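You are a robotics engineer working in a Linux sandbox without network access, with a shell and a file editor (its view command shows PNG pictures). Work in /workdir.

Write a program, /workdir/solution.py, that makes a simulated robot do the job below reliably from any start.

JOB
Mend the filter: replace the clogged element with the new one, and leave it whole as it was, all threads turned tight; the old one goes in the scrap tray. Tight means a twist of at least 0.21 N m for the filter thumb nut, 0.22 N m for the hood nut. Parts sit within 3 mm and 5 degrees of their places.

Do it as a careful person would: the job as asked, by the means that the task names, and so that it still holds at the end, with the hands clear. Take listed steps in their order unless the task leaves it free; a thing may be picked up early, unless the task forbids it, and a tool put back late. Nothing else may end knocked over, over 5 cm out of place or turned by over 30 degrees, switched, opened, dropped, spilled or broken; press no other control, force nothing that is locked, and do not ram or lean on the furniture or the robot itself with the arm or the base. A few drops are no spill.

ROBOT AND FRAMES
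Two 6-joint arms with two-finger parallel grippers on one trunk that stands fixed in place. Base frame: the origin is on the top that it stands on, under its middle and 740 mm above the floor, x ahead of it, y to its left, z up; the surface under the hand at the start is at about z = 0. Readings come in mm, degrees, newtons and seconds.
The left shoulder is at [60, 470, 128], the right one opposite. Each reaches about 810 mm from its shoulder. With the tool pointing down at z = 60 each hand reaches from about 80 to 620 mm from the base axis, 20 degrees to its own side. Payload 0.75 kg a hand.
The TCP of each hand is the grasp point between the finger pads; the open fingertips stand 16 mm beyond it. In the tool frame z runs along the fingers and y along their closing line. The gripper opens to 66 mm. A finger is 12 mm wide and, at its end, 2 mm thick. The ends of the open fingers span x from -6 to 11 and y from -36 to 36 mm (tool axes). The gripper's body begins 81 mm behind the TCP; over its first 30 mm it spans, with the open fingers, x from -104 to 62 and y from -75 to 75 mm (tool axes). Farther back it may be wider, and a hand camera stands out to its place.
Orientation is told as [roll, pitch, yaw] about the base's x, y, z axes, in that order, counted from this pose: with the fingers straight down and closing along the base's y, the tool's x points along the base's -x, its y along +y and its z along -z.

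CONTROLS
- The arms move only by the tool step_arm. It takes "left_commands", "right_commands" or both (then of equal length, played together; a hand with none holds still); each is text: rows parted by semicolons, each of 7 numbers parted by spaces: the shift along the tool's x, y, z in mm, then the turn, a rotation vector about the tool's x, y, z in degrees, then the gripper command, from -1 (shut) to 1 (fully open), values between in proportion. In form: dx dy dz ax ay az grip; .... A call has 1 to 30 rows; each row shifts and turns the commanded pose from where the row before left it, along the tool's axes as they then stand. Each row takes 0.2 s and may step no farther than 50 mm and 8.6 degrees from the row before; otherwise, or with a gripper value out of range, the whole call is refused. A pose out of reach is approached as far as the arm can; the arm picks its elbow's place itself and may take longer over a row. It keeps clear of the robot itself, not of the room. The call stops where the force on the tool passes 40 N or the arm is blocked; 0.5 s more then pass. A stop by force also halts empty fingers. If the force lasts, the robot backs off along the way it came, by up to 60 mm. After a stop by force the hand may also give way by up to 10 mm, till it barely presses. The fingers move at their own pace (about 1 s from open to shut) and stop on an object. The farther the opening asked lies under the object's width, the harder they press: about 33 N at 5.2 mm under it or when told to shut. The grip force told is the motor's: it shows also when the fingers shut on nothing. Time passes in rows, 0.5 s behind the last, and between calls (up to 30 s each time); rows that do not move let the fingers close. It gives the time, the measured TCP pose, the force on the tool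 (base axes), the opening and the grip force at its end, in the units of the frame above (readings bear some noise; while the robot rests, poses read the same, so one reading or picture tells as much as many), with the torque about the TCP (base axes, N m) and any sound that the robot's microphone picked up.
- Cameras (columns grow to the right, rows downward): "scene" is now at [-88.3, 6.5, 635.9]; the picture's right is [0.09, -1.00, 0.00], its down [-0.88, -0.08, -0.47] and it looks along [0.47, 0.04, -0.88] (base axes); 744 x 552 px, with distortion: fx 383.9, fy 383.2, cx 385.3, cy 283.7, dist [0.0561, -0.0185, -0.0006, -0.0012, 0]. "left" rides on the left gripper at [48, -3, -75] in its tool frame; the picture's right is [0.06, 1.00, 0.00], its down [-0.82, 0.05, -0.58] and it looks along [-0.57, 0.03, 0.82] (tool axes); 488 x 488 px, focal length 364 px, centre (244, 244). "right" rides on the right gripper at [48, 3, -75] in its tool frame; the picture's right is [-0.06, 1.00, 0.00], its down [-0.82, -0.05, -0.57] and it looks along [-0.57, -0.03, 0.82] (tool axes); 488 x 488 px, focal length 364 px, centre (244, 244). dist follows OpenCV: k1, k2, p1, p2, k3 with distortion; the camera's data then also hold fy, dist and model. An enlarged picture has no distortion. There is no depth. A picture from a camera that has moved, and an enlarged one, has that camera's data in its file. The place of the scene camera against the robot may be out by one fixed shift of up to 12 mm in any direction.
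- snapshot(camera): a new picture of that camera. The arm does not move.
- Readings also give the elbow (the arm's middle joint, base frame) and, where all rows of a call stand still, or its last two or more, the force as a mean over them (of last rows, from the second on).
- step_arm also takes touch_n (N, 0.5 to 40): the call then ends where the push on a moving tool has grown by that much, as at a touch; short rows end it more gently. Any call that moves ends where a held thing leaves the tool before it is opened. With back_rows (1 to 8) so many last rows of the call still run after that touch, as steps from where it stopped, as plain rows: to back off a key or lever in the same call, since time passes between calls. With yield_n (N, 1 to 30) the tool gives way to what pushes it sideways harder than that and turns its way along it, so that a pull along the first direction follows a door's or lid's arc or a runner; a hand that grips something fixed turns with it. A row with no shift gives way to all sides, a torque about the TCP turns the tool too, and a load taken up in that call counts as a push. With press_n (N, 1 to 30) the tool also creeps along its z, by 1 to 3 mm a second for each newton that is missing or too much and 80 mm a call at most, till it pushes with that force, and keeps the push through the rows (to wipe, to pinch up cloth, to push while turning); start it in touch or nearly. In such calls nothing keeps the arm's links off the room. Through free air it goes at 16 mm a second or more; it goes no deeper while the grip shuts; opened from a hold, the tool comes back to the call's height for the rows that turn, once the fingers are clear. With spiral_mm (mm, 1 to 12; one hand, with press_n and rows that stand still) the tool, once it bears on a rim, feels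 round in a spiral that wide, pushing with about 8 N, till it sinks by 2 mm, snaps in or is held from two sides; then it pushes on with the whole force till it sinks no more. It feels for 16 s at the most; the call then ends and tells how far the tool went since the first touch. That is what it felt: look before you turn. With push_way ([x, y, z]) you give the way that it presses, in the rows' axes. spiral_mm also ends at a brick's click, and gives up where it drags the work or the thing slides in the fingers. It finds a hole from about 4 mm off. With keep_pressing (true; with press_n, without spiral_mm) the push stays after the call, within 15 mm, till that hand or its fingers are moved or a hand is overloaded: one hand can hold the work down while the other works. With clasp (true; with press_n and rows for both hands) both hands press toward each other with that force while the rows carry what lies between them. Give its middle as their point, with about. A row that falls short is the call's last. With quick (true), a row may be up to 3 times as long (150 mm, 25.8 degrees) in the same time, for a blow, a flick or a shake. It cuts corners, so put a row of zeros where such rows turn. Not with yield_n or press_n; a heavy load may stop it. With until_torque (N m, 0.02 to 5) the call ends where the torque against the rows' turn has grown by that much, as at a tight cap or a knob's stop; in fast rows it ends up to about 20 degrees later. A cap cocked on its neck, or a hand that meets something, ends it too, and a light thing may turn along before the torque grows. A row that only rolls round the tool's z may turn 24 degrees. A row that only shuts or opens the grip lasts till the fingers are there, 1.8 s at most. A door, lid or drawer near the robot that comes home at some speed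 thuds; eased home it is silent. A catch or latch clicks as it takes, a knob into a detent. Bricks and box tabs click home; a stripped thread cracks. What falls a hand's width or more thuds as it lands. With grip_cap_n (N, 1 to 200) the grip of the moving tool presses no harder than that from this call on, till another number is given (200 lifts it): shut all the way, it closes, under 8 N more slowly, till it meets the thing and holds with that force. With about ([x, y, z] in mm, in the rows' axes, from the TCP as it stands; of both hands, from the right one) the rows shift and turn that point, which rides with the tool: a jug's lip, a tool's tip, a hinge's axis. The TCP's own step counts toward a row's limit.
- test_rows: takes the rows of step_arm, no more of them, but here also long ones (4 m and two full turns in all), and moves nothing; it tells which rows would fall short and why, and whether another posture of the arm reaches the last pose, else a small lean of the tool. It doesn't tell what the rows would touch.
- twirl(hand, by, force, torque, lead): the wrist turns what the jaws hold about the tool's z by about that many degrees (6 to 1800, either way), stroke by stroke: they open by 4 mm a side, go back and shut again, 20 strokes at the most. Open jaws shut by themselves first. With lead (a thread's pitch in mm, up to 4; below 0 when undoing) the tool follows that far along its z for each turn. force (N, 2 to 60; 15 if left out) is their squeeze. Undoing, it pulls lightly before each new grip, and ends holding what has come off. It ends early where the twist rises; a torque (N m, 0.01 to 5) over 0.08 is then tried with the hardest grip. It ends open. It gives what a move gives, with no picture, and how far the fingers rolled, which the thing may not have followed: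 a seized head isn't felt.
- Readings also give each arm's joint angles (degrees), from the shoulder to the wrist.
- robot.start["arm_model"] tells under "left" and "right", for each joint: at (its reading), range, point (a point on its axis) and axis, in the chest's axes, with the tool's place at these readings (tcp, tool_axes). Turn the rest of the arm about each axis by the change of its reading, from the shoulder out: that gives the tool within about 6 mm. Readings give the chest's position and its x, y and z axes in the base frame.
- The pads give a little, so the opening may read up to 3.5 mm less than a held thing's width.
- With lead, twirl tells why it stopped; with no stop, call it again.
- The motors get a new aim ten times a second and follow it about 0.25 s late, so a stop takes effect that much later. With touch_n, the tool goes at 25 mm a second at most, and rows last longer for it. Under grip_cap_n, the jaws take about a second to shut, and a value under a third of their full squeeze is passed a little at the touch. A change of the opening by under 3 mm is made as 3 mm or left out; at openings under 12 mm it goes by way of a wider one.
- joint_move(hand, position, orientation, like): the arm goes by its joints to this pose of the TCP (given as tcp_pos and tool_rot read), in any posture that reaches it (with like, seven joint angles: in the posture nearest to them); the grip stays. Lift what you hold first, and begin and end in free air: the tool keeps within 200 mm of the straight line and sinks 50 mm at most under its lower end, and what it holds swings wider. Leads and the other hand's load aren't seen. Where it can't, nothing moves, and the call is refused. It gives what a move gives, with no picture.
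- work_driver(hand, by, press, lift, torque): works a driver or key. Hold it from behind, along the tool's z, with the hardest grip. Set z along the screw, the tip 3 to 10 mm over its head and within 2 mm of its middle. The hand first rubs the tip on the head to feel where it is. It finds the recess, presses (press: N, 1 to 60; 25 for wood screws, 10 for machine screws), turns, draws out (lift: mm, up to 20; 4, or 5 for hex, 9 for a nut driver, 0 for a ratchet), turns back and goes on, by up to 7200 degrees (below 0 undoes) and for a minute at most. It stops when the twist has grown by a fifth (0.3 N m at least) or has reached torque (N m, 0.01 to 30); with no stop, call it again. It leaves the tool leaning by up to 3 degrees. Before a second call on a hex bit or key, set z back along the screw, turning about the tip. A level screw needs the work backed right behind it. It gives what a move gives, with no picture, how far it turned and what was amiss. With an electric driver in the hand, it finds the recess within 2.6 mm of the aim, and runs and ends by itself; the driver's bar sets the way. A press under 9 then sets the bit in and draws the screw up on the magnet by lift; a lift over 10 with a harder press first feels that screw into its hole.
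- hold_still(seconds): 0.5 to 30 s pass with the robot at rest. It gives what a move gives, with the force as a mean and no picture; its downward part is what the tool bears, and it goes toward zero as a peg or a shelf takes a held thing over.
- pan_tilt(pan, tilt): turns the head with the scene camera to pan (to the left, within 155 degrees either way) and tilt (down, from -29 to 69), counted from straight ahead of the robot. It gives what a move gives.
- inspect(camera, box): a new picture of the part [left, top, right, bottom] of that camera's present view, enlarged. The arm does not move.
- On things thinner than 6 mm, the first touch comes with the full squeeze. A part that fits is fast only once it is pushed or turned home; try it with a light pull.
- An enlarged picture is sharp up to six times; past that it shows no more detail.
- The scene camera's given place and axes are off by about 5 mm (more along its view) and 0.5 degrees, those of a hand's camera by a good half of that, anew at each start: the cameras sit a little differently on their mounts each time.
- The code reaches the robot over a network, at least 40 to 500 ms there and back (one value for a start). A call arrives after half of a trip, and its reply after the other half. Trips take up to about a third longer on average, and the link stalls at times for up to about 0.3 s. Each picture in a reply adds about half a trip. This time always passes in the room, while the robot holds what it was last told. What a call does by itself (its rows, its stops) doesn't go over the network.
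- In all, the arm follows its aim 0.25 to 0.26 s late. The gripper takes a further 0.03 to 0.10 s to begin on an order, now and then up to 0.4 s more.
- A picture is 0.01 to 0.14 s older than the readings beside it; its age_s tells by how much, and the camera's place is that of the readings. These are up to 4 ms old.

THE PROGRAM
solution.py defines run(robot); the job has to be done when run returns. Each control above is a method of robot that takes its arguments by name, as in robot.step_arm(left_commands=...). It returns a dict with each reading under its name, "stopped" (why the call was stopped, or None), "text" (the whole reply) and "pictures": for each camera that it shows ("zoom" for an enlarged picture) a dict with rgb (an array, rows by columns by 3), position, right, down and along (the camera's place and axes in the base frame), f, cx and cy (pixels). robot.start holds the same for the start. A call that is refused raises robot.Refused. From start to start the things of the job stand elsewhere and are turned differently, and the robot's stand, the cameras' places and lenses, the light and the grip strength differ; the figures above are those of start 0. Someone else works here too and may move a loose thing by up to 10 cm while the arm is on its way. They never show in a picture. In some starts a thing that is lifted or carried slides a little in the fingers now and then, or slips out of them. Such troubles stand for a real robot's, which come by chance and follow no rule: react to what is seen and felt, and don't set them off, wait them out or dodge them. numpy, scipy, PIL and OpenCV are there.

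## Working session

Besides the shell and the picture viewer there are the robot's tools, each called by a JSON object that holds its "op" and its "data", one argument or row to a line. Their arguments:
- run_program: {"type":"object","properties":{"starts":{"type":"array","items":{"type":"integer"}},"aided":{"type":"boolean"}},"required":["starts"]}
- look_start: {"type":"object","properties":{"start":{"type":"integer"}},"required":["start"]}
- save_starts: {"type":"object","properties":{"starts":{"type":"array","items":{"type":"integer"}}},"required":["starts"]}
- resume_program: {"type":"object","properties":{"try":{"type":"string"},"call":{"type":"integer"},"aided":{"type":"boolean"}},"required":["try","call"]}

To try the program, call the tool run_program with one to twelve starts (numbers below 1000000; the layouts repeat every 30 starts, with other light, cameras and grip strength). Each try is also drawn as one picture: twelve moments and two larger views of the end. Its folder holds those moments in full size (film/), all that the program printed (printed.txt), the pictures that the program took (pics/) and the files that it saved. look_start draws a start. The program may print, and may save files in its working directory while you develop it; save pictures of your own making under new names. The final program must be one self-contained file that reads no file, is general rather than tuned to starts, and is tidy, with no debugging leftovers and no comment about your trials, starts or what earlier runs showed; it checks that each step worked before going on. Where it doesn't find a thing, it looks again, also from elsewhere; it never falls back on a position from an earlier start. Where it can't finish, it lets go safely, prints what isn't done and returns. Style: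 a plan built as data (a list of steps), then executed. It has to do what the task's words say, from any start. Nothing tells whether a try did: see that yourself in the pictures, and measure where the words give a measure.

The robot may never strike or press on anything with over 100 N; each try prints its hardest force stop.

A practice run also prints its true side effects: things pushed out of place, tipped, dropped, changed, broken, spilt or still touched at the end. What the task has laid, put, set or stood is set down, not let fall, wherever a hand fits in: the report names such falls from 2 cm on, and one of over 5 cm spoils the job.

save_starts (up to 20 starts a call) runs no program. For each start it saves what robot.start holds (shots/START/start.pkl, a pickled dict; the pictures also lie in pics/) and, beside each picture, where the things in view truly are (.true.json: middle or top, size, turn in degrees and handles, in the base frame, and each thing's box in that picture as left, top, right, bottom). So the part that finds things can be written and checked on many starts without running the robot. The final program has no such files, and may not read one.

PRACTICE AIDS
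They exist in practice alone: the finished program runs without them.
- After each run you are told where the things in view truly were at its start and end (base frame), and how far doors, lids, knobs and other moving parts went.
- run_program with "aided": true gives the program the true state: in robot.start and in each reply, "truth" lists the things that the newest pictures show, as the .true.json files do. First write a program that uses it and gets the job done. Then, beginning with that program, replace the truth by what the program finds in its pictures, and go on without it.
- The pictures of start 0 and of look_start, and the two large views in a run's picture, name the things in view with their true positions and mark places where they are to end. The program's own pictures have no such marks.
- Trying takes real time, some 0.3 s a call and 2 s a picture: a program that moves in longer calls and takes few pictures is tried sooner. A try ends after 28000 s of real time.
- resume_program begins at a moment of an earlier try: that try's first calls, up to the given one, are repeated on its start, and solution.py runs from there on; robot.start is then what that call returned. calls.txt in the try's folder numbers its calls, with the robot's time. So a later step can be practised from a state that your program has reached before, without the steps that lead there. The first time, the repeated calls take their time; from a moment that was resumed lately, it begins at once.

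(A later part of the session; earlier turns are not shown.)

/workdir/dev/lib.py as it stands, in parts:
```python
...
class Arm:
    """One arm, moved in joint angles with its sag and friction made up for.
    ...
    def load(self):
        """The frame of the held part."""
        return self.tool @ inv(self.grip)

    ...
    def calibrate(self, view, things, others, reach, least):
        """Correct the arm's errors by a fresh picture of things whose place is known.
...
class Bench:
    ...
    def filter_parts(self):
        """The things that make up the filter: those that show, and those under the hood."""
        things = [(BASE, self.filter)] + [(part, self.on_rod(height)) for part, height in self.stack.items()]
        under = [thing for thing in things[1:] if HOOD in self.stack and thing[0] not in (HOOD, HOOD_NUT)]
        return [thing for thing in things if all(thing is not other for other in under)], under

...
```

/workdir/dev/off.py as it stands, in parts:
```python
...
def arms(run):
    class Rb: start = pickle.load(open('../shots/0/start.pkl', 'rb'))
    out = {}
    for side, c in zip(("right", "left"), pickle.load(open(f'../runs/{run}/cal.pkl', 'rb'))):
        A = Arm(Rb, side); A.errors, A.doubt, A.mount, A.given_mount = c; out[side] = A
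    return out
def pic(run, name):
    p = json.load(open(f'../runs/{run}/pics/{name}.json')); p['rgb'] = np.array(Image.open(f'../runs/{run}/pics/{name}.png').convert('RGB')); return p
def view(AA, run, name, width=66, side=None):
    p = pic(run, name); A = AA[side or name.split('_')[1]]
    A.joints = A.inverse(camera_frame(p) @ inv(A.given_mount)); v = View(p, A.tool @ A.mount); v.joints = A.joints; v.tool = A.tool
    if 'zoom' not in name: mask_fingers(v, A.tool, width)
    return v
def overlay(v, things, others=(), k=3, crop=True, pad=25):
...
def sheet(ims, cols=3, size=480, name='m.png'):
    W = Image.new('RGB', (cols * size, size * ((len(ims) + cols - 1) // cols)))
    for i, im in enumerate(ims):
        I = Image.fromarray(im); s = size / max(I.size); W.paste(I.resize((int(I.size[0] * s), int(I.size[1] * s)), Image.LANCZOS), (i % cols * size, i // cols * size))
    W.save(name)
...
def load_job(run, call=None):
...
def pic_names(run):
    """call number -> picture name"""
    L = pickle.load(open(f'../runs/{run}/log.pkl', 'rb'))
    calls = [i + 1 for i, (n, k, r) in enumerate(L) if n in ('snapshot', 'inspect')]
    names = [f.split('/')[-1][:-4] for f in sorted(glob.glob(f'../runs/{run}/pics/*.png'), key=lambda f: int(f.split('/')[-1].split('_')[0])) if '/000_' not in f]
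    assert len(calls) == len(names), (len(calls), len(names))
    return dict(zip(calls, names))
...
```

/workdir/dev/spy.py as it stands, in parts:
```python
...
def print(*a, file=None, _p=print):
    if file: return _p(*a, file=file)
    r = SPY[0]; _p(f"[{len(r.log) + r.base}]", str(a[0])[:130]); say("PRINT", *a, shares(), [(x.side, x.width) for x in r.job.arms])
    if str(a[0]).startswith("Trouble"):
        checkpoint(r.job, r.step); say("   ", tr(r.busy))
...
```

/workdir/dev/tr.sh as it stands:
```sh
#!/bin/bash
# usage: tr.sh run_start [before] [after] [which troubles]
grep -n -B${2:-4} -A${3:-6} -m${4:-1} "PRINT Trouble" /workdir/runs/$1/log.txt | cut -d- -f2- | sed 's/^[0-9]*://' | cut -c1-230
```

{"op": "run_program", "data": {
  "starts": [1,26,28,29,30,32,34,35,36,37,39,41],
  "aided": true
}}

```text
start 1: the program ran to its end; ended at 1818 s after 872 calls; force stops 0; side effects: none; picture: runs/029_start1/film.png
truly, at the start (base frame, mm): new element middle [296.0, -308.0, 23.0], turned -168.0 degrees; baffle disc middle [270.0, -150.0, 78.0], turned -90.0 degrees; charcoal cartridge middle [270.0, -150.0, 92.0], turned -90.0 degrees; filter hood middle [270.0, -150.0, 85.0], turned -90.0 degrees; hood nut middle [270.0, -150.0, 160.0], turned -90.0 degrees; clogged element middle [270.0, -150.0, 51.0], turned -90.0 degrees; scrap tray top [180.0, 65.0, 4.0], turned -116.0 degrees; filter leaflet middle [516.0, -135.0, 133.0], turned -108.0 degrees
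truly, at the end (base frame, mm): new element middle [270.0, -149.0, 51.0], turned 136.0 degrees; baffle disc middle [271.0, -150.0, 78.0], turned -98.0 degrees; charcoal cartridge middle [270.0, -150.0, 92.0], turned -87.0 degrees; clamp disc middle [271.0, -150.0, 106.0], turned -140.0 degrees; filter hood middle [270.0, -150.0, 85.0], turned -84.0 degrees; filter thumb nut middle [270.0, -150.0, 118.0], turned 24.0 degrees; hood nut middle [270.0, -150.0, 160.0], turned -38.0 degrees; clogged element middle [182.0, 66.0, 27.0], turned -62.0 degrees; scrap tray top [180.0, 66.0, 4.0], turned -116.0 degrees
[399] Trouble: the baffle disc is not where it was.
[872] The filter is mended.

start 26: the program ran to its end; ended at 1536 s after 827 calls; force stops 0; side effects: none; picture: runs/029_start26/film.png
truly, at the start (base frame, mm): new element middle [110.0, -205.0, 23.0], turned 3.0 degrees; baffle disc middle [220.0, -50.0, 78.0], turned -90.0 degrees; charcoal cartridge middle [220.0, -50.0, 92.0], turned -90.0 degrees; filter hood middle [220.0, -50.0, 85.0], turned -90.0 degrees; hood nut middle [220.0, -50.0, 160.0], turned -90.0 degrees; clogged element middle [220.0, -50.0, 51.0], turned -90.0 degrees; scrap tray top [346.0, 173.0, 4.0], turned -128.0 degrees; filter leaflet middle [445.0, -168.0, 133.0], turned -93.0 degrees; scrap tray middle [346.0, 173.0, 15.0], turned -128.0 degrees
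truly, at the end (base frame, mm): new element middle [220.0, -49.0, 51.0], turned 69.0 degrees; baffle disc middle [221.0, -50.0, 78.0], turned -96.0 degrees; charcoal cartridge middle [220.0, -49.0, 92.0], turned -95.0 degrees; filter hood middle [220.0, -50.0, 85.0], turned -96.0 degrees; hood nut middle [220.0, -50.0, 160.0], turned -38.0 degrees; clogged element middle [347.0, 170.0, 27.0], turned -39.0 degrees; scrap tray top [347.0, 172.0, 4.0], turned -128.0 degrees
[827] The filter is mended.

start 28: the program ran to its end; ended at 1737 s after 981 calls; force stops 0; side effects: none; picture: runs/029_start28/film.png
truly, at the start (base frame, mm): new element middle [284.0, -148.0, 23.0], turned 110.0 degrees; baffle disc middle [270.0, 0.0, 78.0], turned -90.0 degrees; charcoal cartridge middle [270.0, 0.0, 92.0], turned -90.0 degrees; filter hood middle [270.0, 0.0, 85.0], turned -90.0 degrees; hood nut middle [270.0, 0.0, 160.0], turned -90.0 degrees; clogged element middle [270.0, 0.0, 51.0], turned -90.0 degrees; scrap tray top [209.0, 165.0, 4.0], turned -72.0 degrees; scrap tray middle [209.0, 165.0, 15.0], turned -72.0 degrees; filter leaflet middle [526.0, -22.0, 133.0], turned -104.0 degrees
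truly, at the end (base frame, mm): new element middle [270.0, 0.0, 51.0], turned 94.0 degrees; baffle disc middle [270.0, -1.0, 78.0], turned -90.0 degrees; charcoal cartridge middle [270.0, 0.0, 92.0], turned -89.0 degrees; filter hood middle [269.0, 0.0, 85.0], turned -82.0 degrees; hood nut middle [270.0, 0.0, 160.0], turned 122.0 degrees; clogged element middle [207.0, 158.0, 27.0], turned -39.0 degrees; scrap tray top [209.0, 163.0, 4.0], turned -72.0 degrees
[981] The filter is mended.

start 29: the program ran to its end; ended at 1123 s after 711 calls; force stops 0; side effects: none; picture: runs/029_start29/film.png
truly, at the start (base frame, mm): new element middle [177.0, -83.0, 23.0], turned 22.0 degrees; baffle disc middle [270.0, 50.0, 78.0], turned -90.0 degrees; charcoal cartridge middle [270.0, 50.0, 92.0], turned -90.0 degrees; filter hood middle [270.0, 50.0, 85.0], turned -90.0 degrees; hood nut middle [270.0, 50.0, 160.0], turned -90.0 degrees; clogged element middle [270.0, 50.0, 51.0], turned -90.0 degrees; scrap tray top [268.0, 298.0, 4.0], turned -92.0 degrees; scrap tray middle [268.0, 298.0, 15.0], turned -92.0 degrees; filter leaflet middle [623.0, 38.0, 133.0], turned -105.0 degrees
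truly, at the end (base frame, mm): new element middle [270.0, 49.0, 51.0], turned 72.0 degrees; baffle disc middle [270.0, 49.0, 78.0], turned -87.0 degrees; charcoal cartridge middle [270.0, 49.0, 92.0], turned -63.0 degrees; clamp disc middle [270.0, 49.0, 107.0], turned -89.0 degrees; filter hood middle [465.0, 591.0, 65.0], turned -6.0 degrees; filter thumb nut middle [-3.0, 71.0, 7.0], turned -90.0 degrees; hood nut middle [121.0, 123.0, 10.0], turned 66.0 degrees; clogged element middle [262.0, 292.0, 27.0], turned 9.0 degrees; scrap tray middle [269.0, 298.0, 15.0], turned -92.0 degrees
[380] Trouble: the new element is not where it was.
[609] Trouble: the left arm was stopped (stopped in row 10 (left hand): the held thing left the tool; the commanded pose is now the meas
[633] Trouble: the filter thumb nut is out of reach.
[655] Trouble: the filter thumb nut is out of reach.
[671] Trouble: the filter thumb nut is out of reach.
[687] Trouble: the filter thumb nut is out of reach.
[707] Trouble: the filter thumb nut is out of reach.
[711] Not done: start the thumb nut; tighten the thumb nut; put on the hood; start the hood nut; tighten the hood nut; check the tray an

start 30: the program ran to its end; ended at 1757 s after 949 calls; force stops 0; side effects: none; picture: runs/029_start30/film.png
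truly, at the start (base frame, mm): new element middle [269.0, -170.0, 23.0], turned -55.0 degrees; baffle disc middle [270.0, 0.0, 78.0], turned -90.0 degrees; charcoal cartridge middle [270.0, 0.0, 92.0], turned -90.0 degrees; filter hood middle [270.0, 0.0, 85.0], turned -90.0 degrees; hood nut middle [270.0, 0.0, 160.0], turned -90.0 degrees; clogged element middle [270.0, 0.0, 51.0], turned -90.0 degrees; scrap tray top [167.0, 188.0, 4.0], turned -63.0 degrees; scrap tray middle [167.0, 188.0, 15.0], turned -63.0 degrees; filter leaflet middle [611.0, -2.0, 133.0], turned -93.0 degrees
truly, at the end (base frame, mm): new element middle [271.0, 0.0, 51.0], turned -70.0 degrees; baffle disc middle [270.0, 1.0, 78.0], turned -82.0 degrees; charcoal cartridge middle [269.0, 0.0, 92.0], turned -86.0 degrees; filter hood middle [270.0, 0.0, 85.0], turned -100.0 degrees; hood nut middle [314.0, 161.0, 10.0], turned 132.0 degrees; clogged element middle [167.0, 187.0, 27.0], turned -17.0 degrees; scrap tray top [168.0, 187.0, 4.0], turned -63.0 degrees
[892] Trouble: the left arm does not reach.
[902] Trouble: the left arm does not reach.
[908] Trouble: the left arm does not reach.
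[914] Trouble: the left arm does not reach.
[920] Trouble: the left arm does not reach.
[926] Trouble: the left arm does not reach.
[949] Not done: start the hood nut; tighten the hood nut; check the tray and take the hands away.

start 32: the program ran to its end; ended at 1721 s after 929 calls; force stops 2, the hardest at 40 N; side effects: none; picture: runs/029_start32/film.png
truly, at the start (base frame, mm): new element middle [376.0, 14.0, 23.0], turned -8.0 degrees; baffle disc middle [270.0, -50.0, 78.0], turned -90.0 degrees; charcoal cartridge middle [270.0, -50.0, 92.0], turned -90.0 degrees; filter hood middle [270.0, -50.0, 85.0], turned -90.0 degrees; hood nut middle [270.0, -50.0, 160.0], turned -90.0 degrees; clogged element middle [270.0, -50.0, 51.0], turned -90.0 degrees; scrap tray top [147.0, 75.0, 4.0], turned -90.0 degrees; scrap tray middle [147.0, 75.0, 15.0], turned -90.0 degrees; filter leaflet middle [615.0, -62.0, 133.0], turned -97.0 degrees
truly, at the end (base frame, mm): new element middle [271.0, -50.0, 51.0], turned 5.0 degrees; baffle disc middle [269.0, -50.0, 78.0], turned -89.0 degrees; charcoal cartridge middle [270.0, -50.0, 92.0], turned -95.0 degrees; filter hood middle [270.0, -50.0, 85.0], turned -93.0 degrees; filter thumb nut middle [270.0, -50.0, 118.0], turned 2.0 degrees; hood nut middle [270.0, -50.0, 160.0], turned -20.0 degrees; clogged element middle [143.0, 77.0, 27.0], turned -75.0 degrees; scrap tray top [147.0, 77.0, 4.0], turned -90.0 degrees
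[254] Trouble: the clamp disc does not sit right.
[613] Trouble: the right arm was stopped (stopped in row 7 (right hand): the held thing left the tool; the commanded pose is now the mea
[820] Trouble: the right arm was stopped (stopped in row 5 (right hand): the force on the tool passed its limit at 40 N (the readings ar
[929] The filter is mended.

start 34: the program ran to its end; ended at 1572 s after 856 calls; force stops 0; side effects: none; picture: runs/029_start34/film.png
truly, at the start (base frame, mm): new element middle [357.0, -164.0, 23.0], turned -147.0 degrees; baffle disc middle [270.0, -50.0, 78.0], turned -90.0 degrees; charcoal cartridge middle [270.0, -50.0, 92.0], turned -90.0 degrees; filter hood middle [270.0, -50.0, 85.0], turned -90.0 degrees; hood nut middle [270.0, -50.0, 160.0], turned -90.0 degrees; clogged element middle [270.0, -50.0, 51.0], turned -90.0 degrees; scrap tray top [141.0, 169.0, 4.0], turned -117.0 degrees; scrap tray middle [141.0, 169.0, 15.0], turned -117.0 degrees; filter leaflet middle [571.0, -181.0, 133.0], turned -100.0 degrees
truly, at the end (base frame, mm): new element middle [270.0, -49.0, 51.0], turned -164.0 degrees; baffle disc middle [270.0, -49.0, 78.0], turned -94.0 degrees; charcoal cartridge middle [271.0, -50.0, 92.0], turned -90.0 degrees; filter hood middle [270.0, -50.0, 85.0], turned -92.0 degrees; hood nut middle [270.0, -50.0, 160.0], turned -27.0 degrees; clogged element middle [141.0, 167.0, 27.0], turned -46.0 degrees; scrap tray top [142.0, 168.0, 4.0], turned -117.0 degrees
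[366] Trouble: the new element is not where it was.
[856] The filter is mended.

start 35: the program ran to its end; ended at 1518 s after 831 calls; force stops 0; side effects: none; picture: runs/029_start35/film.png
truly, at the start (base frame, mm): new element middle [261.0, -258.0, 23.0], turned 143.0 degrees; baffle disc middle [270.0, -50.0, 78.0], turned -90.0 degrees; charcoal cartridge middle [270.0, -50.0, 92.0], turned -90.0 degrees; filter hood middle [270.0, -50.0, 85.0], turned -90.0 degrees; hood nut middle [270.0, -50.0, 160.0], turned -90.0 degrees; clogged element middle [270.0, -50.0, 51.0], turned -90.0 degrees; scrap tray top [257.0, 208.0, 4.0], turned -73.0 degrees; scrap tray middle [257.0, 208.0, 15.0], turned -73.0 degrees; filter leaflet middle [589.0, 25.0, 133.0], turned -78.0 degrees
truly, at the end (base frame, mm): new element middle [271.0, -50.0, 51.0], turned 84.0 degrees; baffle disc middle [270.0, -51.0, 78.0], turned -90.0 degrees; charcoal cartridge middle [271.0, -50.0, 92.0], turned -91.0 degrees; filter hood middle [270.0, -50.0, 85.0], turned -93.0 degrees; hood nut middle [270.0, -50.0, 160.0], turned -44.0 degrees; clogged element middle [252.0, 203.0, 27.0], turned -25.0 degrees; scrap tray top [258.0, 207.0, 4.0], turned -73.0 degrees; scrap tray middle [258.0, 207.0, 15.0], turned -73.0 degrees
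[831] The filter is mended.

start 36: the program ran to its end; ended at 1698 s after 861 calls; force stops 0; side effects: none; picture: runs/029_start36/film.png
truly, at the start (base frame, mm): new element middle [130.0, -123.0, 23.0], turned -63.0 degrees; baffle disc middle [220.0, 0.0, 78.0], turned -90.0 degrees; charcoal cartridge middle [220.0, 0.0, 92.0], turned -90.0 degrees; filter hood middle [220.0, 0.0, 85.0], turned -90.0 degrees; hood nut middle [220.0, 0.0, 160.0], turned -90.0 degrees; clogged element middle [220.0, 0.0, 51.0], turned -90.0 degrees; scrap tray top [291.0, 161.0, 4.0], turned -80.0 degrees; scrap tray middle [291.0, 161.0, 15.0], turned -80.0 degrees; filter leaflet middle [565.0, 94.0, 133.0], turned -74.0 degrees
truly, at the end (base frame, mm): new element middle [220.0, -1.0, 51.0], turned -96.0 degrees; baffle disc middle [220.0, 0.0, 77.0], turned -88.0 degrees; charcoal cartridge middle [220.0, 1.0, 92.0], turned -90.0 degrees; filter hood middle [219.0, 0.0, 85.0], turned -94.0 degrees; hood nut middle [220.0, 0.0, 160.0], turned -9.0 degrees; clogged element middle [292.0, 160.0, 27.0], turned -47.0 degrees; scrap tray top [292.0, 160.0, 4.0], turned -80.0 degrees
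[861] The filter is mended.

start 37: the program ran to its end; ended at 1704 s after 826 calls; force stops 0; side effects: none; picture: runs/029_start37/film.png
truly, at the start (base frame, mm): new element middle [123.0, -226.0, 23.0], turned -30.0 degrees; baffle disc middle [170.0, -50.0, 78.0], turned -90.0 degrees; charcoal cartridge middle [170.0, -50.0, 92.0], turned -90.0 degrees; filter hood middle [170.0, -50.0, 85.0], turned -90.0 degrees; hood nut middle [170.0, -50.0, 160.0], turned -90.0 degrees; clogged element middle [170.0, -50.0, 51.0], turned -90.0 degrees; scrap tray top [274.0, 130.0, 4.0], turned -84.0 degrees; filter leaflet middle [494.0, 13.0, 133.0], turned -99.0 degrees; scrap tray middle [274.0, 130.0, 15.0], turned -84.0 degrees
truly, at the end (base frame, mm): new element middle [170.0, -49.0, 51.0], turned -131.0 degrees; baffle disc middle [169.0, -50.0, 78.0], turned -89.0 degrees; charcoal cartridge middle [170.0, -49.0, 92.0], turned -89.0 degrees; filter hood middle [170.0, -49.0, 85.0], turned -89.0 degrees; hood nut middle [170.0, -50.0, 160.0], turned -53.0 degrees; clogged element middle [273.0, 124.0, 27.0], turned -46.0 degrees; scrap tray top [274.0, 130.0, 4.0], turned -84.0 degrees; gasket carton middle [600.0, -600.0, 35.0], turned -95.0 degrees
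[500] Trouble: the clamp disc is not where it was.
[826] The filter is mended.

start 39: the program ran to its end; ended at 1755 s after 909 calls; force stops 0; side effects: none; picture: runs/029_start39/film.png
truly, at the start (base frame, mm): new element middle [121.0, -171.0, 23.0], turned 83.0 degrees; baffle disc middle [220.0, 0.0, 78.0], turned -90.0 degrees; charcoal cartridge middle [220.0, 0.0, 92.0], turned -90.0 degrees; filter hood middle [220.0, 0.0, 85.0], turned -90.0 degrees; hood nut middle [220.0, 0.0, 160.0], turned -90.0 degrees; clogged element middle [220.0, 0.0, 51.0], turned -90.0 degrees; scrap tray top [240.0, 219.0, 4.0], turned -88.0 degrees; filter leaflet middle [476.0, -93.0, 133.0], turned -84.0 degrees; scrap tray middle [240.0, 219.0, 15.0], turned -88.0 degrees
truly, at the end (base frame, mm): new element middle [221.0, -1.0, 51.0], turned 0.0 degrees; baffle disc middle [220.0, 1.0, 78.0], turned -87.0 degrees; charcoal cartridge middle [220.0, 1.0, 92.0], turned -86.0 degrees; filter hood middle [220.0, 1.0, 85.0], turned -92.0 degrees; hood nut middle [220.0, 0.0, 160.0], turned -33.0 degrees; clogged element middle [236.0, 217.0, 27.0], turned 3.0 degrees; scrap tray middle [242.0, 218.0, 15.0], turned -88.0 degrees
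[262] Trouble: the left arm was stopped (stopped in row 17 (left hand): the held thing left the tool; the commanded pose is now the meas
[909] The filter is mended.

start 41: the program ran to its end; ended at 1688 s after 913 calls; force stops 0; side effects: none; picture: runs/029_start41/film.png
truly, at the start (base frame, mm): new element middle [104.0, -137.0, 23.0], turned 62.0 degrees; baffle disc middle [270.0, -50.0, 78.0], turned -90.0 degrees; charcoal cartridge middle [270.0, -50.0, 92.0], turned -90.0 degrees; filter hood middle [270.0, -50.0, 85.0], turned -90.0 degrees; hood nut middle [270.0, -50.0, 160.0], turned -90.0 degrees; clogged element middle [270.0, -50.0, 51.0], turned -90.0 degrees; scrap tray top [329.0, 183.0, 4.0], turned -59.0 degrees; scrap tray middle [329.0, 183.0, 15.0], turned -59.0 degrees; filter leaflet middle [542.0, -157.0, 133.0], turned -88.0 degrees
truly, at the end (base frame, mm): new element middle [270.0, -49.0, 51.0], turned -10.0 degrees; baffle disc middle [270.0, -49.0, 78.0], turned -95.0 degrees; charcoal cartridge middle [271.0, -50.0, 92.0], turned -89.0 degrees; clamp disc middle [271.0, -50.0, 106.0], turned -91.0 degrees; filter hood middle [270.0, -50.0, 85.0], turned -99.0 degrees; filter thumb nut middle [270.0, -50.0, 118.0], turned 1.0 degrees; hood nut middle [270.0, -50.0, 160.0], turned -44.0 degrees; clogged element middle [324.0, 180.0, 27.0], turned -93.0 degrees; scrap tray top [329.0, 182.0, 4.0], turned -59.0 degrees; scrap tray middle [329.0, 182.0, 15.0], turned -59.0 degrees
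[336] Trouble: the filter does not look as it should.
[362] Trouble: the filter does not look as it should.
[388] Trouble: the filter does not look as it should.
[913] The filter is mended.
```

```bash
cd /workdir && L() { sed -n "/^\[$2\]/,/^\[$3\]/p" runs/029_start$1/log.txt | cut -c1-${4:-190}; }; echo "-- 29"; grep -n "thumb" runs/029_start29/log.txt | cut -c1-200 | head -12; echo "-- 30"; dev/tr.sh 029_start30 12 4; echo "-- 32"; dev/tr.sh 029_start32 3 2 3; echo "-- 41"; dev/tr.sh 029_start41 5 12; grep "cal " runs/029_start41/log.txt | head -9 | cut -c1-120
```

```text
-- 29
45:[150] == set_aside filter thumb nut t 283.8
47:[157]   top filter thumb nut [0.92] z 111.0 true [270.0, 50.0] z111.0 tilt 0 yaw -90.0
107:[409]   on table scene [0.96, 0.96, 0.95, 0.85, 0.85, 0.85, 0.84, 0.76, 0.76] {'charcoal cartridge': [134.0, 223.0, 0.0], 'baffle disc': [391.0, 332.0, 0.0], 'filter thumb nut': [123.0, 59.0, 0.0]
108:[409]   survey {'hood nut': ([122.0, 132.0, 0.0], 0), 'filter hood': ([468.0, 609.0, 0.0], 0), 'filter thumb nut': ([123.0, 59.0, 0.0], 0), 'clamp disc': ([391.0, 227.0, 0.0], 0), 'charcoal cartri
148:[593] == put_on filter thumb nut t 984.4
158:[633]   on table scene [0.95, 0.87, 0.83, 0.83, 0.34, 0.31, 0.3, 0.29, 0.29] {'filter thumb nut': [-3.0, 80.0, 0.0], 'filter hood': [468.0, 609.0, 0.0], 'hood nut': [122.0, 132.0, 0.0], 'clogged e
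159:[633]   survey {'hood nut': ([122.0, 132.0, 0.0], 0), 'filter hood': ([468.0, 609.0, 0.0], 0), 'clogged element': ([261.0, 303.0, 4.0], 0), 'filter thumb nut': ([-3.0, 80.0, 0.0], 0)} tray [264.1 
160:[633] PRINT Trouble: the filter thumb nut is out of reach. [] [('right', 65.9), ('left', 23.9)]
163:[655]   on table scene [0.93, 0.87, 0.85, 0.84, 0.3, 0.29, 0.28, 0.27, 0.27] {'filter thumb nut': [-3.0, 80.0, 0.0], 'filter hood': [467.0, 607.0, 0.0], 'hood nut': [122.0, 132.0, 0.0], 'clogged e
164:[655]   survey {'hood nut': ([122.0, 132.0, 0.0], 0), 'filter hood': ([467.0, 607.0, 0.0], 0), 'clogged element': ([261.0, 303.0, 4.0], 0), 'filter thumb nut': ([-3.0, 80.0, 0.0], 0)} tray [264.7 
165:[655] PRINT Trouble: the filter thumb nut is out of reach. [] [('right', 65.9), ('left', 48.0)]
169:[671]   survey {'hood nut': ([123.0, 133.0, 0.0], 0), 'filter hood': ([467.0, 607.0, 0.0], 0), 'clogged element': ([262.0, 304.0, 4.0], 0), 'filter thumb nut': ([-3.0, 80.0, 0.0], 0)} tray [267.  
-- 30
[844]   feel True F [  6.9 -13.1  14.3] tw -0.02 load [281.2 -10.5 156.1]
[849]   feel False F [-5.3 11.1 -8.1] tw -0.01 load [287.2 -10.3 169.1]
[854]   load [0.45] slid [ 4.9 -0.1  0.6] [-0.5 -2.4 -0. ] w 34.0 at [278.9 -10.3 167.1] true [270.0, 2.0] z159.0 tilt 22 yaw -142.0
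[854]   cal left 0.84 [-0.   0.2  0.2] [  0.3  -0.   -0.    1.    2.6   0.5  20.6 -10.4   1.6]
[861]   feel True F [  9.3 -17.5   8.9] tw -0.00 load [277.3 -10.1 152. ]
[865]   feel False F [-8.4 17.  -7.7] tw 0.00 load [280.5 -11.6 163.5]
[875]   load [0.45] slid [ 4.9 -0.1  0.6] [-0.5 -2.5 -0. ] w 34.0 at [278.4  -8.2 161.5] true [269.0, 3.0] z154.0 tilt 21 yaw -141.0
[875]   cal left 0.82 [-0.1 -0.2 -0.1] [  0.3  -0.1  -0.    1.    2.6   0.5  20.5 -10.5   1.5]
[881]   feel True F [  8.7 -16.8   8.8] tw -0.01 load [277.6  -9.6 151.7]
[885]   feel False F [-8.  17.2 -8.1] tw -0.03 load [280.3 -11.  165.1]
[892]   load [0.45, 0.9] slid [ 5.4 -0.1  1.1] [-0.9 -1.3 -0. ] w 34.0 at [280.1 -12.9 164.3] true [271.0, 2.0] z154.0 tilt 22 yaw -142.0
[892]   cal left 0.88 [-0.1 -0.1 -0.1] [  0.3  -0.1  -0.1   1.    2.6   0.5  20.3 -10.6   1.3]
[892] PRINT Trouble: the left arm does not reach. [] [('right', 50.5), ('left', 34.0)]
[892]     true [271.0, 2.0] z154.0 tilt 22 yaw -142.0
[901]   tray 1.00 [177.5 176.6] old true [168.0, 187.0] z0.0 tilt 0 yaw -63.0
[902]   on table scene [0.83] {'clogged element': [178.0, 178.0, 4.0]}
[902]   survey {'clogged element': ([178.0, 178.0, 4.0], 0)} tray [177.5 176.6] leaflet [528.3 -11.4]
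-- 32
[247]   part [0.92] [ 275.8 -210.4   -1.7] true [275.0, -205.0] z0.0 tilt 0 yaw -18.0
[248] == set_aside clamp disc t 482.0
[254]   cal right 0.74 [0.2 0.3 0.7] [ 0.9 -0.6  0.5 -1.4 -1.  -0.8  0.7 -4.7  0.2]
[254] PRINT Trouble: the clamp disc does not sit right. [0.69] [('right', 65.5), ('left', 66.1)]
[254]     true [270.0, -50.0] z102.0 tilt 0 yaw -90.0
[263]   tray 1.00 [143.6  69.9] old true [147.0, 75.0] z0.0 tilt 0 yaw -90.0
-
[609]   part [0.89] [ 276.9 -210.9   -1.3] true [275.0, -205.0] z0.0 tilt 0 yaw -18.0
[612]   grasp right w 26.6 miss [ 0.3 -0.3  0.3]
[613]     stopped: stopped in row 7 (right hand): the held thing left the tool; the commanded pose is now the measured one
[613] PRINT Trouble: the right arm was stopped (stopped in row 7 (right hand): the held thing left the tool; the commanded pose is now the measured one). [] [('right', 0.0), ('left', 66.1)]
[613]     true [275.0, -205.0] z0.0 tilt 0 yaw -18.0
[622]     !! MOVED filter thumb nut [275.0, -205.0, 7.0] -> [277.0, -200.0, 7.0] tilt 0
-
[819]   load [0.83] slid [-0.  -0.  -0.5] [-0.  -0.1 -0. ] w 34.6 at [270.1 -57.1 169.5] true [271.0, -50.0] z168.0 tilt 0 yaw -122.0
[819]   cal right 0.68 [ 0.5  1.8 -0.1] [ 0.9 -0.6  0.8 -1.3 -1.1 -0.8  2.1 -1.8  0.4]
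[820]     stopped: stopped in row 5 (right hand): the force on the tool passed its limit at 40 N (the readings are from after the stop); the commanded pose is now the measured one
[820] PRINT Trouble: the right arm was stopped (stopped in row 5 (right hand): the force on the tool passed its limit at 40 N (the readings are from after the stop); the commanded pose is now the measured one). [] [('right', 34.7)
[820]     true [271.0, -50.0] z168.0 tilt 0 yaw -122.0
[826]   feel False F [-5.5 -9.7 -7.1] tw 0.03 load [268.  -54.7 169.3]
-- 41
[319]   load [0.98] slid [ 1.  -0.1 -0.1] [ 0.4 -0.2  0. ] w 52.1 at [ 289.3 -361.9   53.7] true [288.0, -359.0] z54.0 tilt 0 yaw -134.0
[324]   feel True F [-1.3 -2.5 23. ] tw 0.05 load [ 291.7 -360.2   -0.5]
[328]   part [0.95] [ 292.3 -360.2   -0.3] true [291.0, -358.0] z0.0 tilt 0 yaw -133.0
[329] == scrap clogged element t 633.9
[336]   cal left 0.43 [0. 0. 0.] [-1.8  1.3 -1.   5.   0.1  1.4 -0.4  0.3 16.8]
[336] PRINT Trouble: the filter does not look as it should. [] [('right', 66.0), ('left', 66.0)]
[336]     true [270.0, -50.0] z28.0 tilt 0 yaw -90.0
[345]   tray 1.00 [326.8 176.8] true [329.0, 183.0] z0.0 tilt 0 yaw -59.0
[357]   on table scene [0.99, 0.98, 0.97, 0.82, 0.78, 0.77, 0.72, 0.57, 0.43] {'charcoal cartridge': [232.0, -287.0, 0.0], 'baffle disc': [296.0, -362.0, 0.0], 'filter thumb nut': [188.0, -213.0, 0.0], 'hood nut': [278.0, -211.0, 
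[357]   survey {'new element': ([108.0, -140.0, 0.0], 0), 'hood nut': ([278.0, -211.0, 0.0], 0), 'filter hood': ([478.0, -609.0, 0.0], 0), 'filter thumb nut': ([188.0, -213.0, 0.0], 0), 'clamp disc': ([339.0, -272.0, 0.0], 0), 'ch
[362]   cal left 0.44 [0. 0. 0.] [-1.8  1.3 -1.   5.   0.1  1.4 -0.4  0.3 16.8]
[362] PRINT Trouble: the filter does not look as it should. [] [('right', 66.0), ('left', 66.0)]
[362]     true [270.0, -50.0] z28.0 tilt 0 yaw -90.0
[373]   tray 1.00 [326.8 176.8] true [329.0, 183.0] z0.0 tilt 0 yaw -59.0
[383]   on table scene [0.99, 0.98, 0.97, 0.82, 0.8, 0.77, 0.72, 0.58, 0.43] {'charcoal cartridge': [232.0, -287.0, 0.0], 'baffle disc': [296.0, -362.0, 0.0], 'filter thumb nut': [188.0, -213.0, 0.0], 'hood nut': [277.0, -211.0, 0
[383]   survey {'new element': ([108.0, -140.0, 0.0], 0), 'hood nut': ([277.0, -211.0, 0.0], 0), 'filter hood': ([478.0, -609.0, 0.0], 0), 'filter thumb nut': ([188.0, -213.0, 0.0], 0), 'clamp disc': ([338.0, -271.0, 0.0], 0), 'ch
[388]   cal left 0.45 [0. 0. 0.] [-1.8  1.3 -1.   5.   0.1  1.4 -0.4  0.3 16.8]
[388] PRINT Trouble: the filter does not look as it should. [] [('right', 66.0), ('left', 66.0)]
[14]   cal left 0.36 [0. 0. 0.] [0. 0. 0. 0. 0. 0. 0. 0. 0.]
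[17]   cal left 0.52 [-5.5 -5.2 10.9] [-0.6 -0.4 -0.2  5.1  1.5  2.4  8.5 -5.7  5.6]
[20]   cal left 0.44 [0. 0. 0.] [-0.6 -0.4 -0.2  5.1  1.5  2.4  8.5 -5.7  5.6]
[23]   cal left 0.50 [ 2.5  2.6 -0.5] [-1.2  0.1 -0.4  5.   1.1  1.8  4.6 -3.5  8.9]
[26]   cal left 0.44 [0. 0. 0.] [-1.2  0.1 -0.4  5.   1.1  1.8  4.6 -3.5  8.9]
[29]   cal left 0.58 [2.8 1.1 4.2] [-1.8  1.3 -1.   5.   0.1  1.4 -0.4  0.3 16.8]
[34]   cal right 0.82 [ 5.  -4.4 -2.5] [-0.3  0.1  0.1 -1.3 -0.2  1.  -0.  -2.2 -1.7]
[37]   cal right 0.80 [-0.8 -0.6  2.8] [ 0.6 -0.8  0.4 -2.   0.6  2.4  4.4  0.6 -3.3]
[40]   cal right 0.80 [ 1.6 -0.5 -0.5] [ 0.4 -0.5  0.3 -2.   0.6  2.4  4.8 -0.1 -2.1]
```

```bash
cd /workdir && sed -n "/== put_on hood nut/,/^\[854\]/p" runs/029_start30/log.txt | cut -c1-170; grep -h "mount" runs/029_start41/log.txt;  sed -n "/== put_on filter thumb/,/^\[622\]/p" runs/029_start29/log.txt | cut -c1-170 | head -9; sed -n "/== put_on hood nut/,/^\[820\]/p" runs/029_start32/log.txt | cut -c1-170; grep "==" runs/029_start28/log.txt | cut -c1-40 | paste - - -
```

```text
[772] == put_on hood nut t 1468.7
[777]   part [0.79] [334.1 147.8   1.8] true [323.0, 161.0] z0.0 tilt 0 yaw 125.0
[781]   part [0.78] [334.2 148.1   2.2] true [323.0, 161.0] z0.0 tilt 0 yaw 125.0
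[789]   grasp left w 34.8 miss [-0.6 -0.2 -0.6]
[792]   load [0.9] slid [-0.4 -0.1  0.3] [-0.2  0.1  0. ] w 34.8 at [334.7 148.6  22.8] true [324.0, 162.0] z20.0 tilt 1 yaw 124.0
[799]   load [0.95] slid [-0.5 -0.1  0.5] [-0.5 -0.1 -0. ] w 34.8 at [279.5  -8.4 167. ] true [268.0, 3.0] z165.0 tilt 1 yaw -124.0
[799]   cal left 0.87 [-1.8  0.6 -0.6] [  0.3   0.   -0.    1.1   2.6   0.5  21.3 -10.9   2.5]
[805]   feel True F [  8.3 -20.6   9.7] tw 0.01 load [278.7 -10.3 158.4]
[811]   feel False F [-5.3 13.5 -5. ] tw -0.04 load [281.5  -8.2 171.8]
[815]   load [0.47] slid [ 4.3 -0.   1.7] [-0.4 -3.1 -0. ] w 34.2 at [279.  -12.8 169.2] true [269.0, -2.0] z163.0 tilt 19 yaw -141.0
[815]   cal left 0.92 [-0.2  0.  -0.2] [  0.3  -0.   -0.    1.1   2.6   0.5  21.  -10.8   2. ]
[820]   feel True F [  5.9 -14.7   8.1] tw -0.02 load [278.   -9.8 151. ]
[827]   feel False F [-7.2 15.3 -7.4] tw -0.01 load [284.8  -6.3 163.8]
[834]   load [0.46] slid [ 5.1 -0.1  0.5] [-0.5 -2.  -0. ] w 34.0 at [281.9 -10.3 163.4] true [273.0, 2.0] z155.0 tilt 23 yaw -142.0
[834]   cal left 0.82 [-0.1  0.2 -0.2] [  0.3  -0.   -0.    1.    2.6   0.5  20.7 -10.6   1.7]
[844]   feel True F [  6.9 -13.1  14.3] tw -0.02 load [281.2 -10.5 156.1]
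[849]   feel False F [-5.3 11.1 -8.1] tw -0.01 load [287.2 -10.3 169.1]
[854]   load [0.45] slid [ 4.9 -0.1  0.6] [-0.5 -2.4 -0. ] w 34.0 at [278.9 -10.3 167.1] true [270.0, 2.0] z159.0 tilt 22 yaw -142.0
[3]   mount 1.00 [ 2.6  0.8 -1.8]
[6]   mount 1.00 [0.3 4.2 0.2]
[593] == put_on filter thumb nut t 984.4
[597]   part [0.9] [123.3  60.9  -1.3] true [121.0, 49.0] z0.0 tilt 0 yaw 20.0
[601]   part [0.92] [123.6  61.2  -0.7] true [121.0, 49.0] z0.0 tilt 0 yaw 20.0
[604]   grasp left w 26.2 miss [-0.3 -1.2  1.2]
[607]   load [0.98] slid [-1.9 -0.  -1.4] [-0.  -0.6 -0. ] w 26.2 at [122.5  58.4  21.5] true [120.0, 47.0] z22.0 tilt 0 yaw 21.0
[609]     stopped: stopped in row 10 (left hand): the held thing left the tool; the commanded pose is now the measured one
[609]      heard: thud
[609] PRINT Trouble: the left arm was stopped (stopped in row 10 (left hand): the held thing left the tool; the commanded pose is now the measured one). [] [('right', 65.
[609]     true [120.0, 47.0] z22.0 tilt 0 yaw 21.0
[793] == put_on hood nut t 1419.9
[797]   part [0.83] [123.8 -75.7   0.4] true [124.0, -69.0] z0.0 tilt 0 yaw 103.0
[801]   part [0.84] [123.9 -75.5   0.9] true [124.0, -69.0] z0.0 tilt 0 yaw 103.0
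[810]   grasp right w 34.6 miss [ 0.2 -0.1  0.1]
[813]   load [0.87] slid [-0.1 -0.  -0.4] [-0.  -0.3 -0. ] w 34.6 at [123.4 -76.6  20.5] true [123.0, -70.0] z19.0 tilt 0 yaw 103.0
[819]   load [0.83] slid [-0.  -0.  -0.5] [-0.  -0.1 -0. ] w 34.6 at [270.1 -57.1 169.5] true [271.0, -50.0] z168.0 tilt 0 yaw -122.0
[819]   cal right 0.68 [ 0.5  1.8 -0.1] [ 0.9 -0.6  0.8 -1.3 -1.1 -0.8  2.1 -1.8  0.4]
[820]     stopped: stopped in row 5 (right hand): the force on the tool passed its limit at 40 N (the readings are from after the stop); the commanded pose is now the mea
[0] == prepare None t 0.0	[39] == set_aside hood nut t 82.7	[139] == set_aside filter hood t 250.8
[168] == set_aside filter thumb nut t 30	[276] == set_aside clamp disc t 501.1	[307] == set_aside charcoal cartridge t 
[338] == set_aside baffle disc t 612.7	[370] == scrap clogged element t 669.7	[399] == put_on new element t 725.2
[460] == put_on baffle disc t 810.3	[507] == put_on charcoal cartridge t 881	[551] == put_on clamp disc t 949.0
[592] == put_on filter thumb nut t 1014.	[652] == tighten filter thumb nut t 1106	[727] == put_on filter hood t 1311.0
[823] == put_on hood nut t 1435.0	[869] == tighten hood nut t 1506.0	[974] == withdraw None t 1723.4
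```

```bash
cd /workdir/dev && python3 - <<'EOF'
from off import *
R = '029_start41'; J = load_job(R, 60); N = pic_names(R); ims = []
A = J.arms[1]; print(A.mount, A.given_mount)
A.errors = np.zeros(9)
shown, under = J.bench.filter_parts()
for c in (14, 17, 20):
    v = view({a.side: a for a in J.arms}, R, N[c]); ims.append(overlay(v, shown, under, crop=False))
c = [c for c in N if 'left' in N[c]][0]
ims.append(pic(R, N[c])['rgb'])
sheet(ims, 2, 600)
EOF
```

```text
[[  0.06  -0.82  -0.57  48.99]
 [  1.     0.05   0.04   0.78]
 [ -0.    -0.57   0.82 -75.07]
 [  0.     0.     0.     1.  ]] [[  0.06  -0.82  -0.57  48.72]
 [  1.     0.05   0.04  -3.4 ]
 [ -0.    -0.58   0.82 -75.3 ]
 [  0.     0.     0.     1.  ]]
```

View /workdir/dev/m.png

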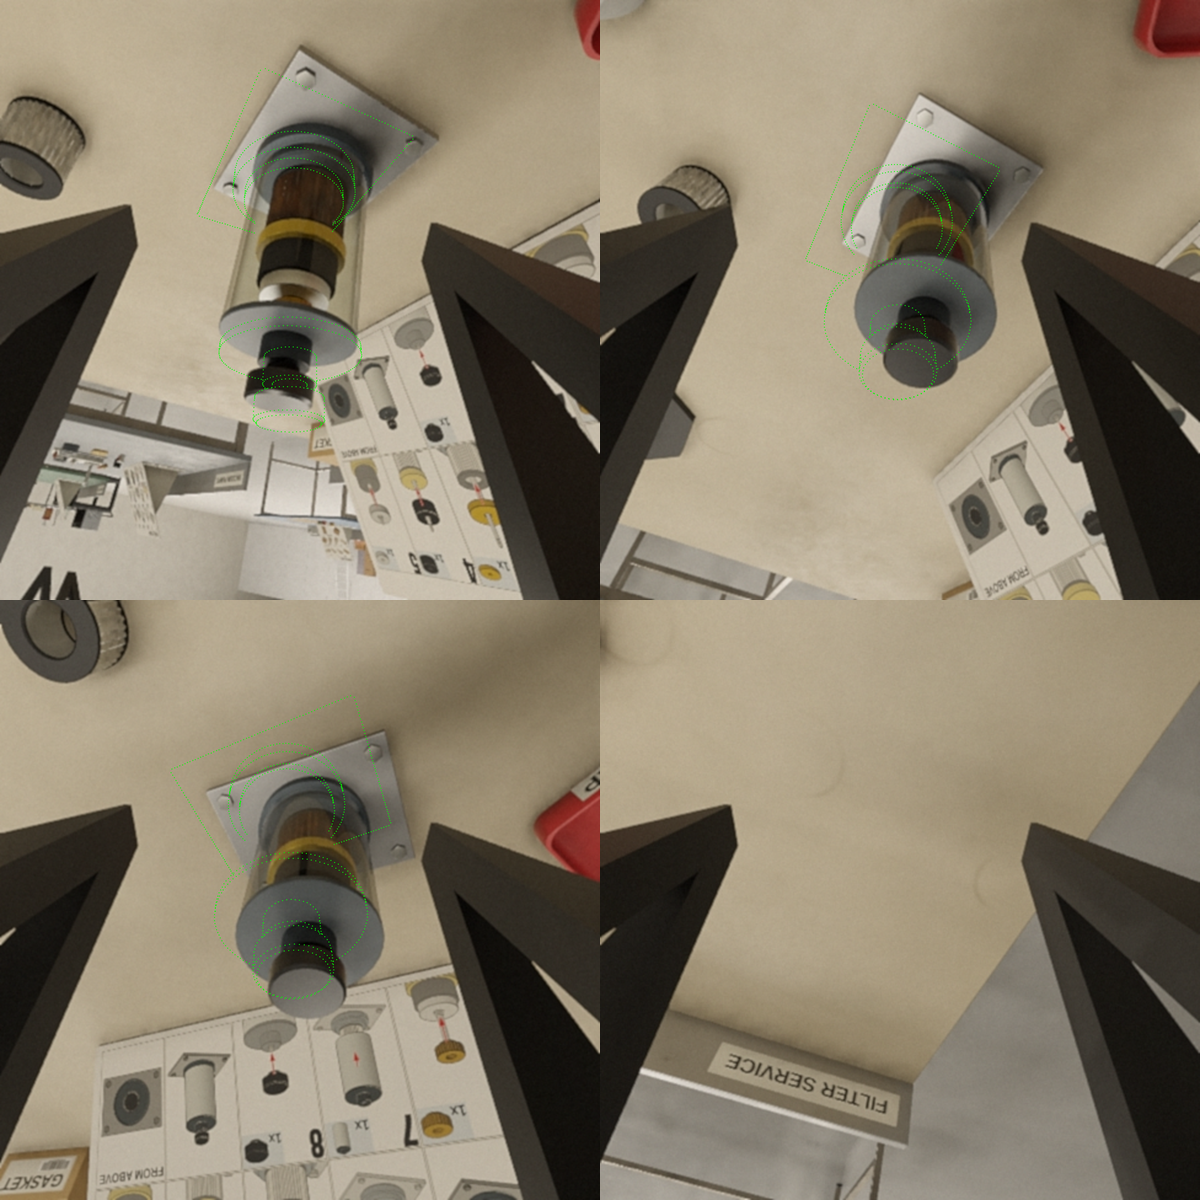

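```bash
cd /workdir/dev && cat > g3.py <<'EOF'
from off import *
import time, lib
R = sys.argv[1]; J = load_job(R, 60); N = pic_names(R)
shown, under = J.bench.filter_parts()
class Rb: start = pickle.load(open('../shots/0/start.pkl', 'rb'))
A = J.arms[int(sys.argv[2])]; fresh = Arm(Rb, A.side)
calls = [c for c in N if A.side in N[c] and c < 45][1:]
for count in (19, 100):
    A.errors, A.doubt = fresh.errors.copy(), fresh.doubt.copy()
    g = lib.guesses; lib.guesses = lambda d, c: g(d * (1 if count == 19 else 2.5), count if c > 10 else 20)
    good = 0
    for c in calls:
        v = view({a.side: a for a in J.arms}, R, N[c]); t = time.time()
        s = A.calibrate(v, shown, under, 10 if good else 45, 0.45); good += s > 0.45
        print(count, c, round(s, 2), A.errors, round(time.time() - t, 1))
    lib.guesses = g
EOF
python3 g3.py 029_start41 1; for f in ../runs/02[6-9]*/log.txt; do for s in left right; do sed -n '1,/== set_aside/p' $f | grep "cal $s" | tail -1 | sed 's/.*\] \[//; s/\]//'; done; done | python3 -c "
import sys,numpy as np
np.set_printoptions(precision=1,suppress=True)
E=np.array([l.split() for l in sys.stdin],float); print(E.shape, E.std(0), np.abs(E).max(0), np.sort(np.abs(E),0)[-4])"
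```

```text
19 14 0.36 [0. 0. 0. 0. 0. 0. 0. 0. 0.] 3.8
19 17 0.52 [-0.55 -0.43 -0.23  5.08  1.49  2.4   8.51 -5.72  5.65] 3.4
19 20 0.44 [-0.55 -0.43 -0.23  5.08  1.49  2.4   8.51 -5.72  5.65] 1.5
19 23 0.5 [-1.19  0.14 -0.43  4.98  1.1   1.76  4.56 -3.46  8.95] 1.5
19 26 0.44 [-1.19  0.14 -0.43  4.98  1.1   1.76  4.56 -3.46  8.95] 1.5
19 29 0.58 [-1.75  1.29 -0.98  4.98  0.15  1.39 -0.39  0.35 16.84] 1.5
100 14 0.72 [-0.29 -0.32 -0.2   5.42 -1.79  2.88  6.68 10.56 -0.86] 19.0
100 17 0.75 [-1.46 -1.03  0.05  6.22 -1.13  1.57  2.59  5.08 -2.78] 1.4
100 20 0.72 [-1.34 -0.8   0.11  6.21 -1.41  1.6   2.11  5.33 -1.5 ] 1.4
100 23 0.8 [-1.72 -0.41 -0.05  6.31 -1.54  1.39  1.3   7.35  1.  ] 1.6
100 26 0.69 [-1.96 -0.26 -0.31  6.27 -1.41  1.02 -1.56  5.57  0.09] 1.5
100 29 0.71 [-1.93 -0.32 -0.26  6.28 -1.36  1.06 -1.61  5.27 -0.63] 1.5
(88, 9) [0.8 0.4 0.4 2.2 1.1 2.4 8.4 7.2 3.1] [ 2.2  1.6  1.   6.2  2.7  7.3 24.1 16.1 16.8] [ 1.8  1.   1.   4.9  2.3  5.1 19.6 14.3  5.7]
```

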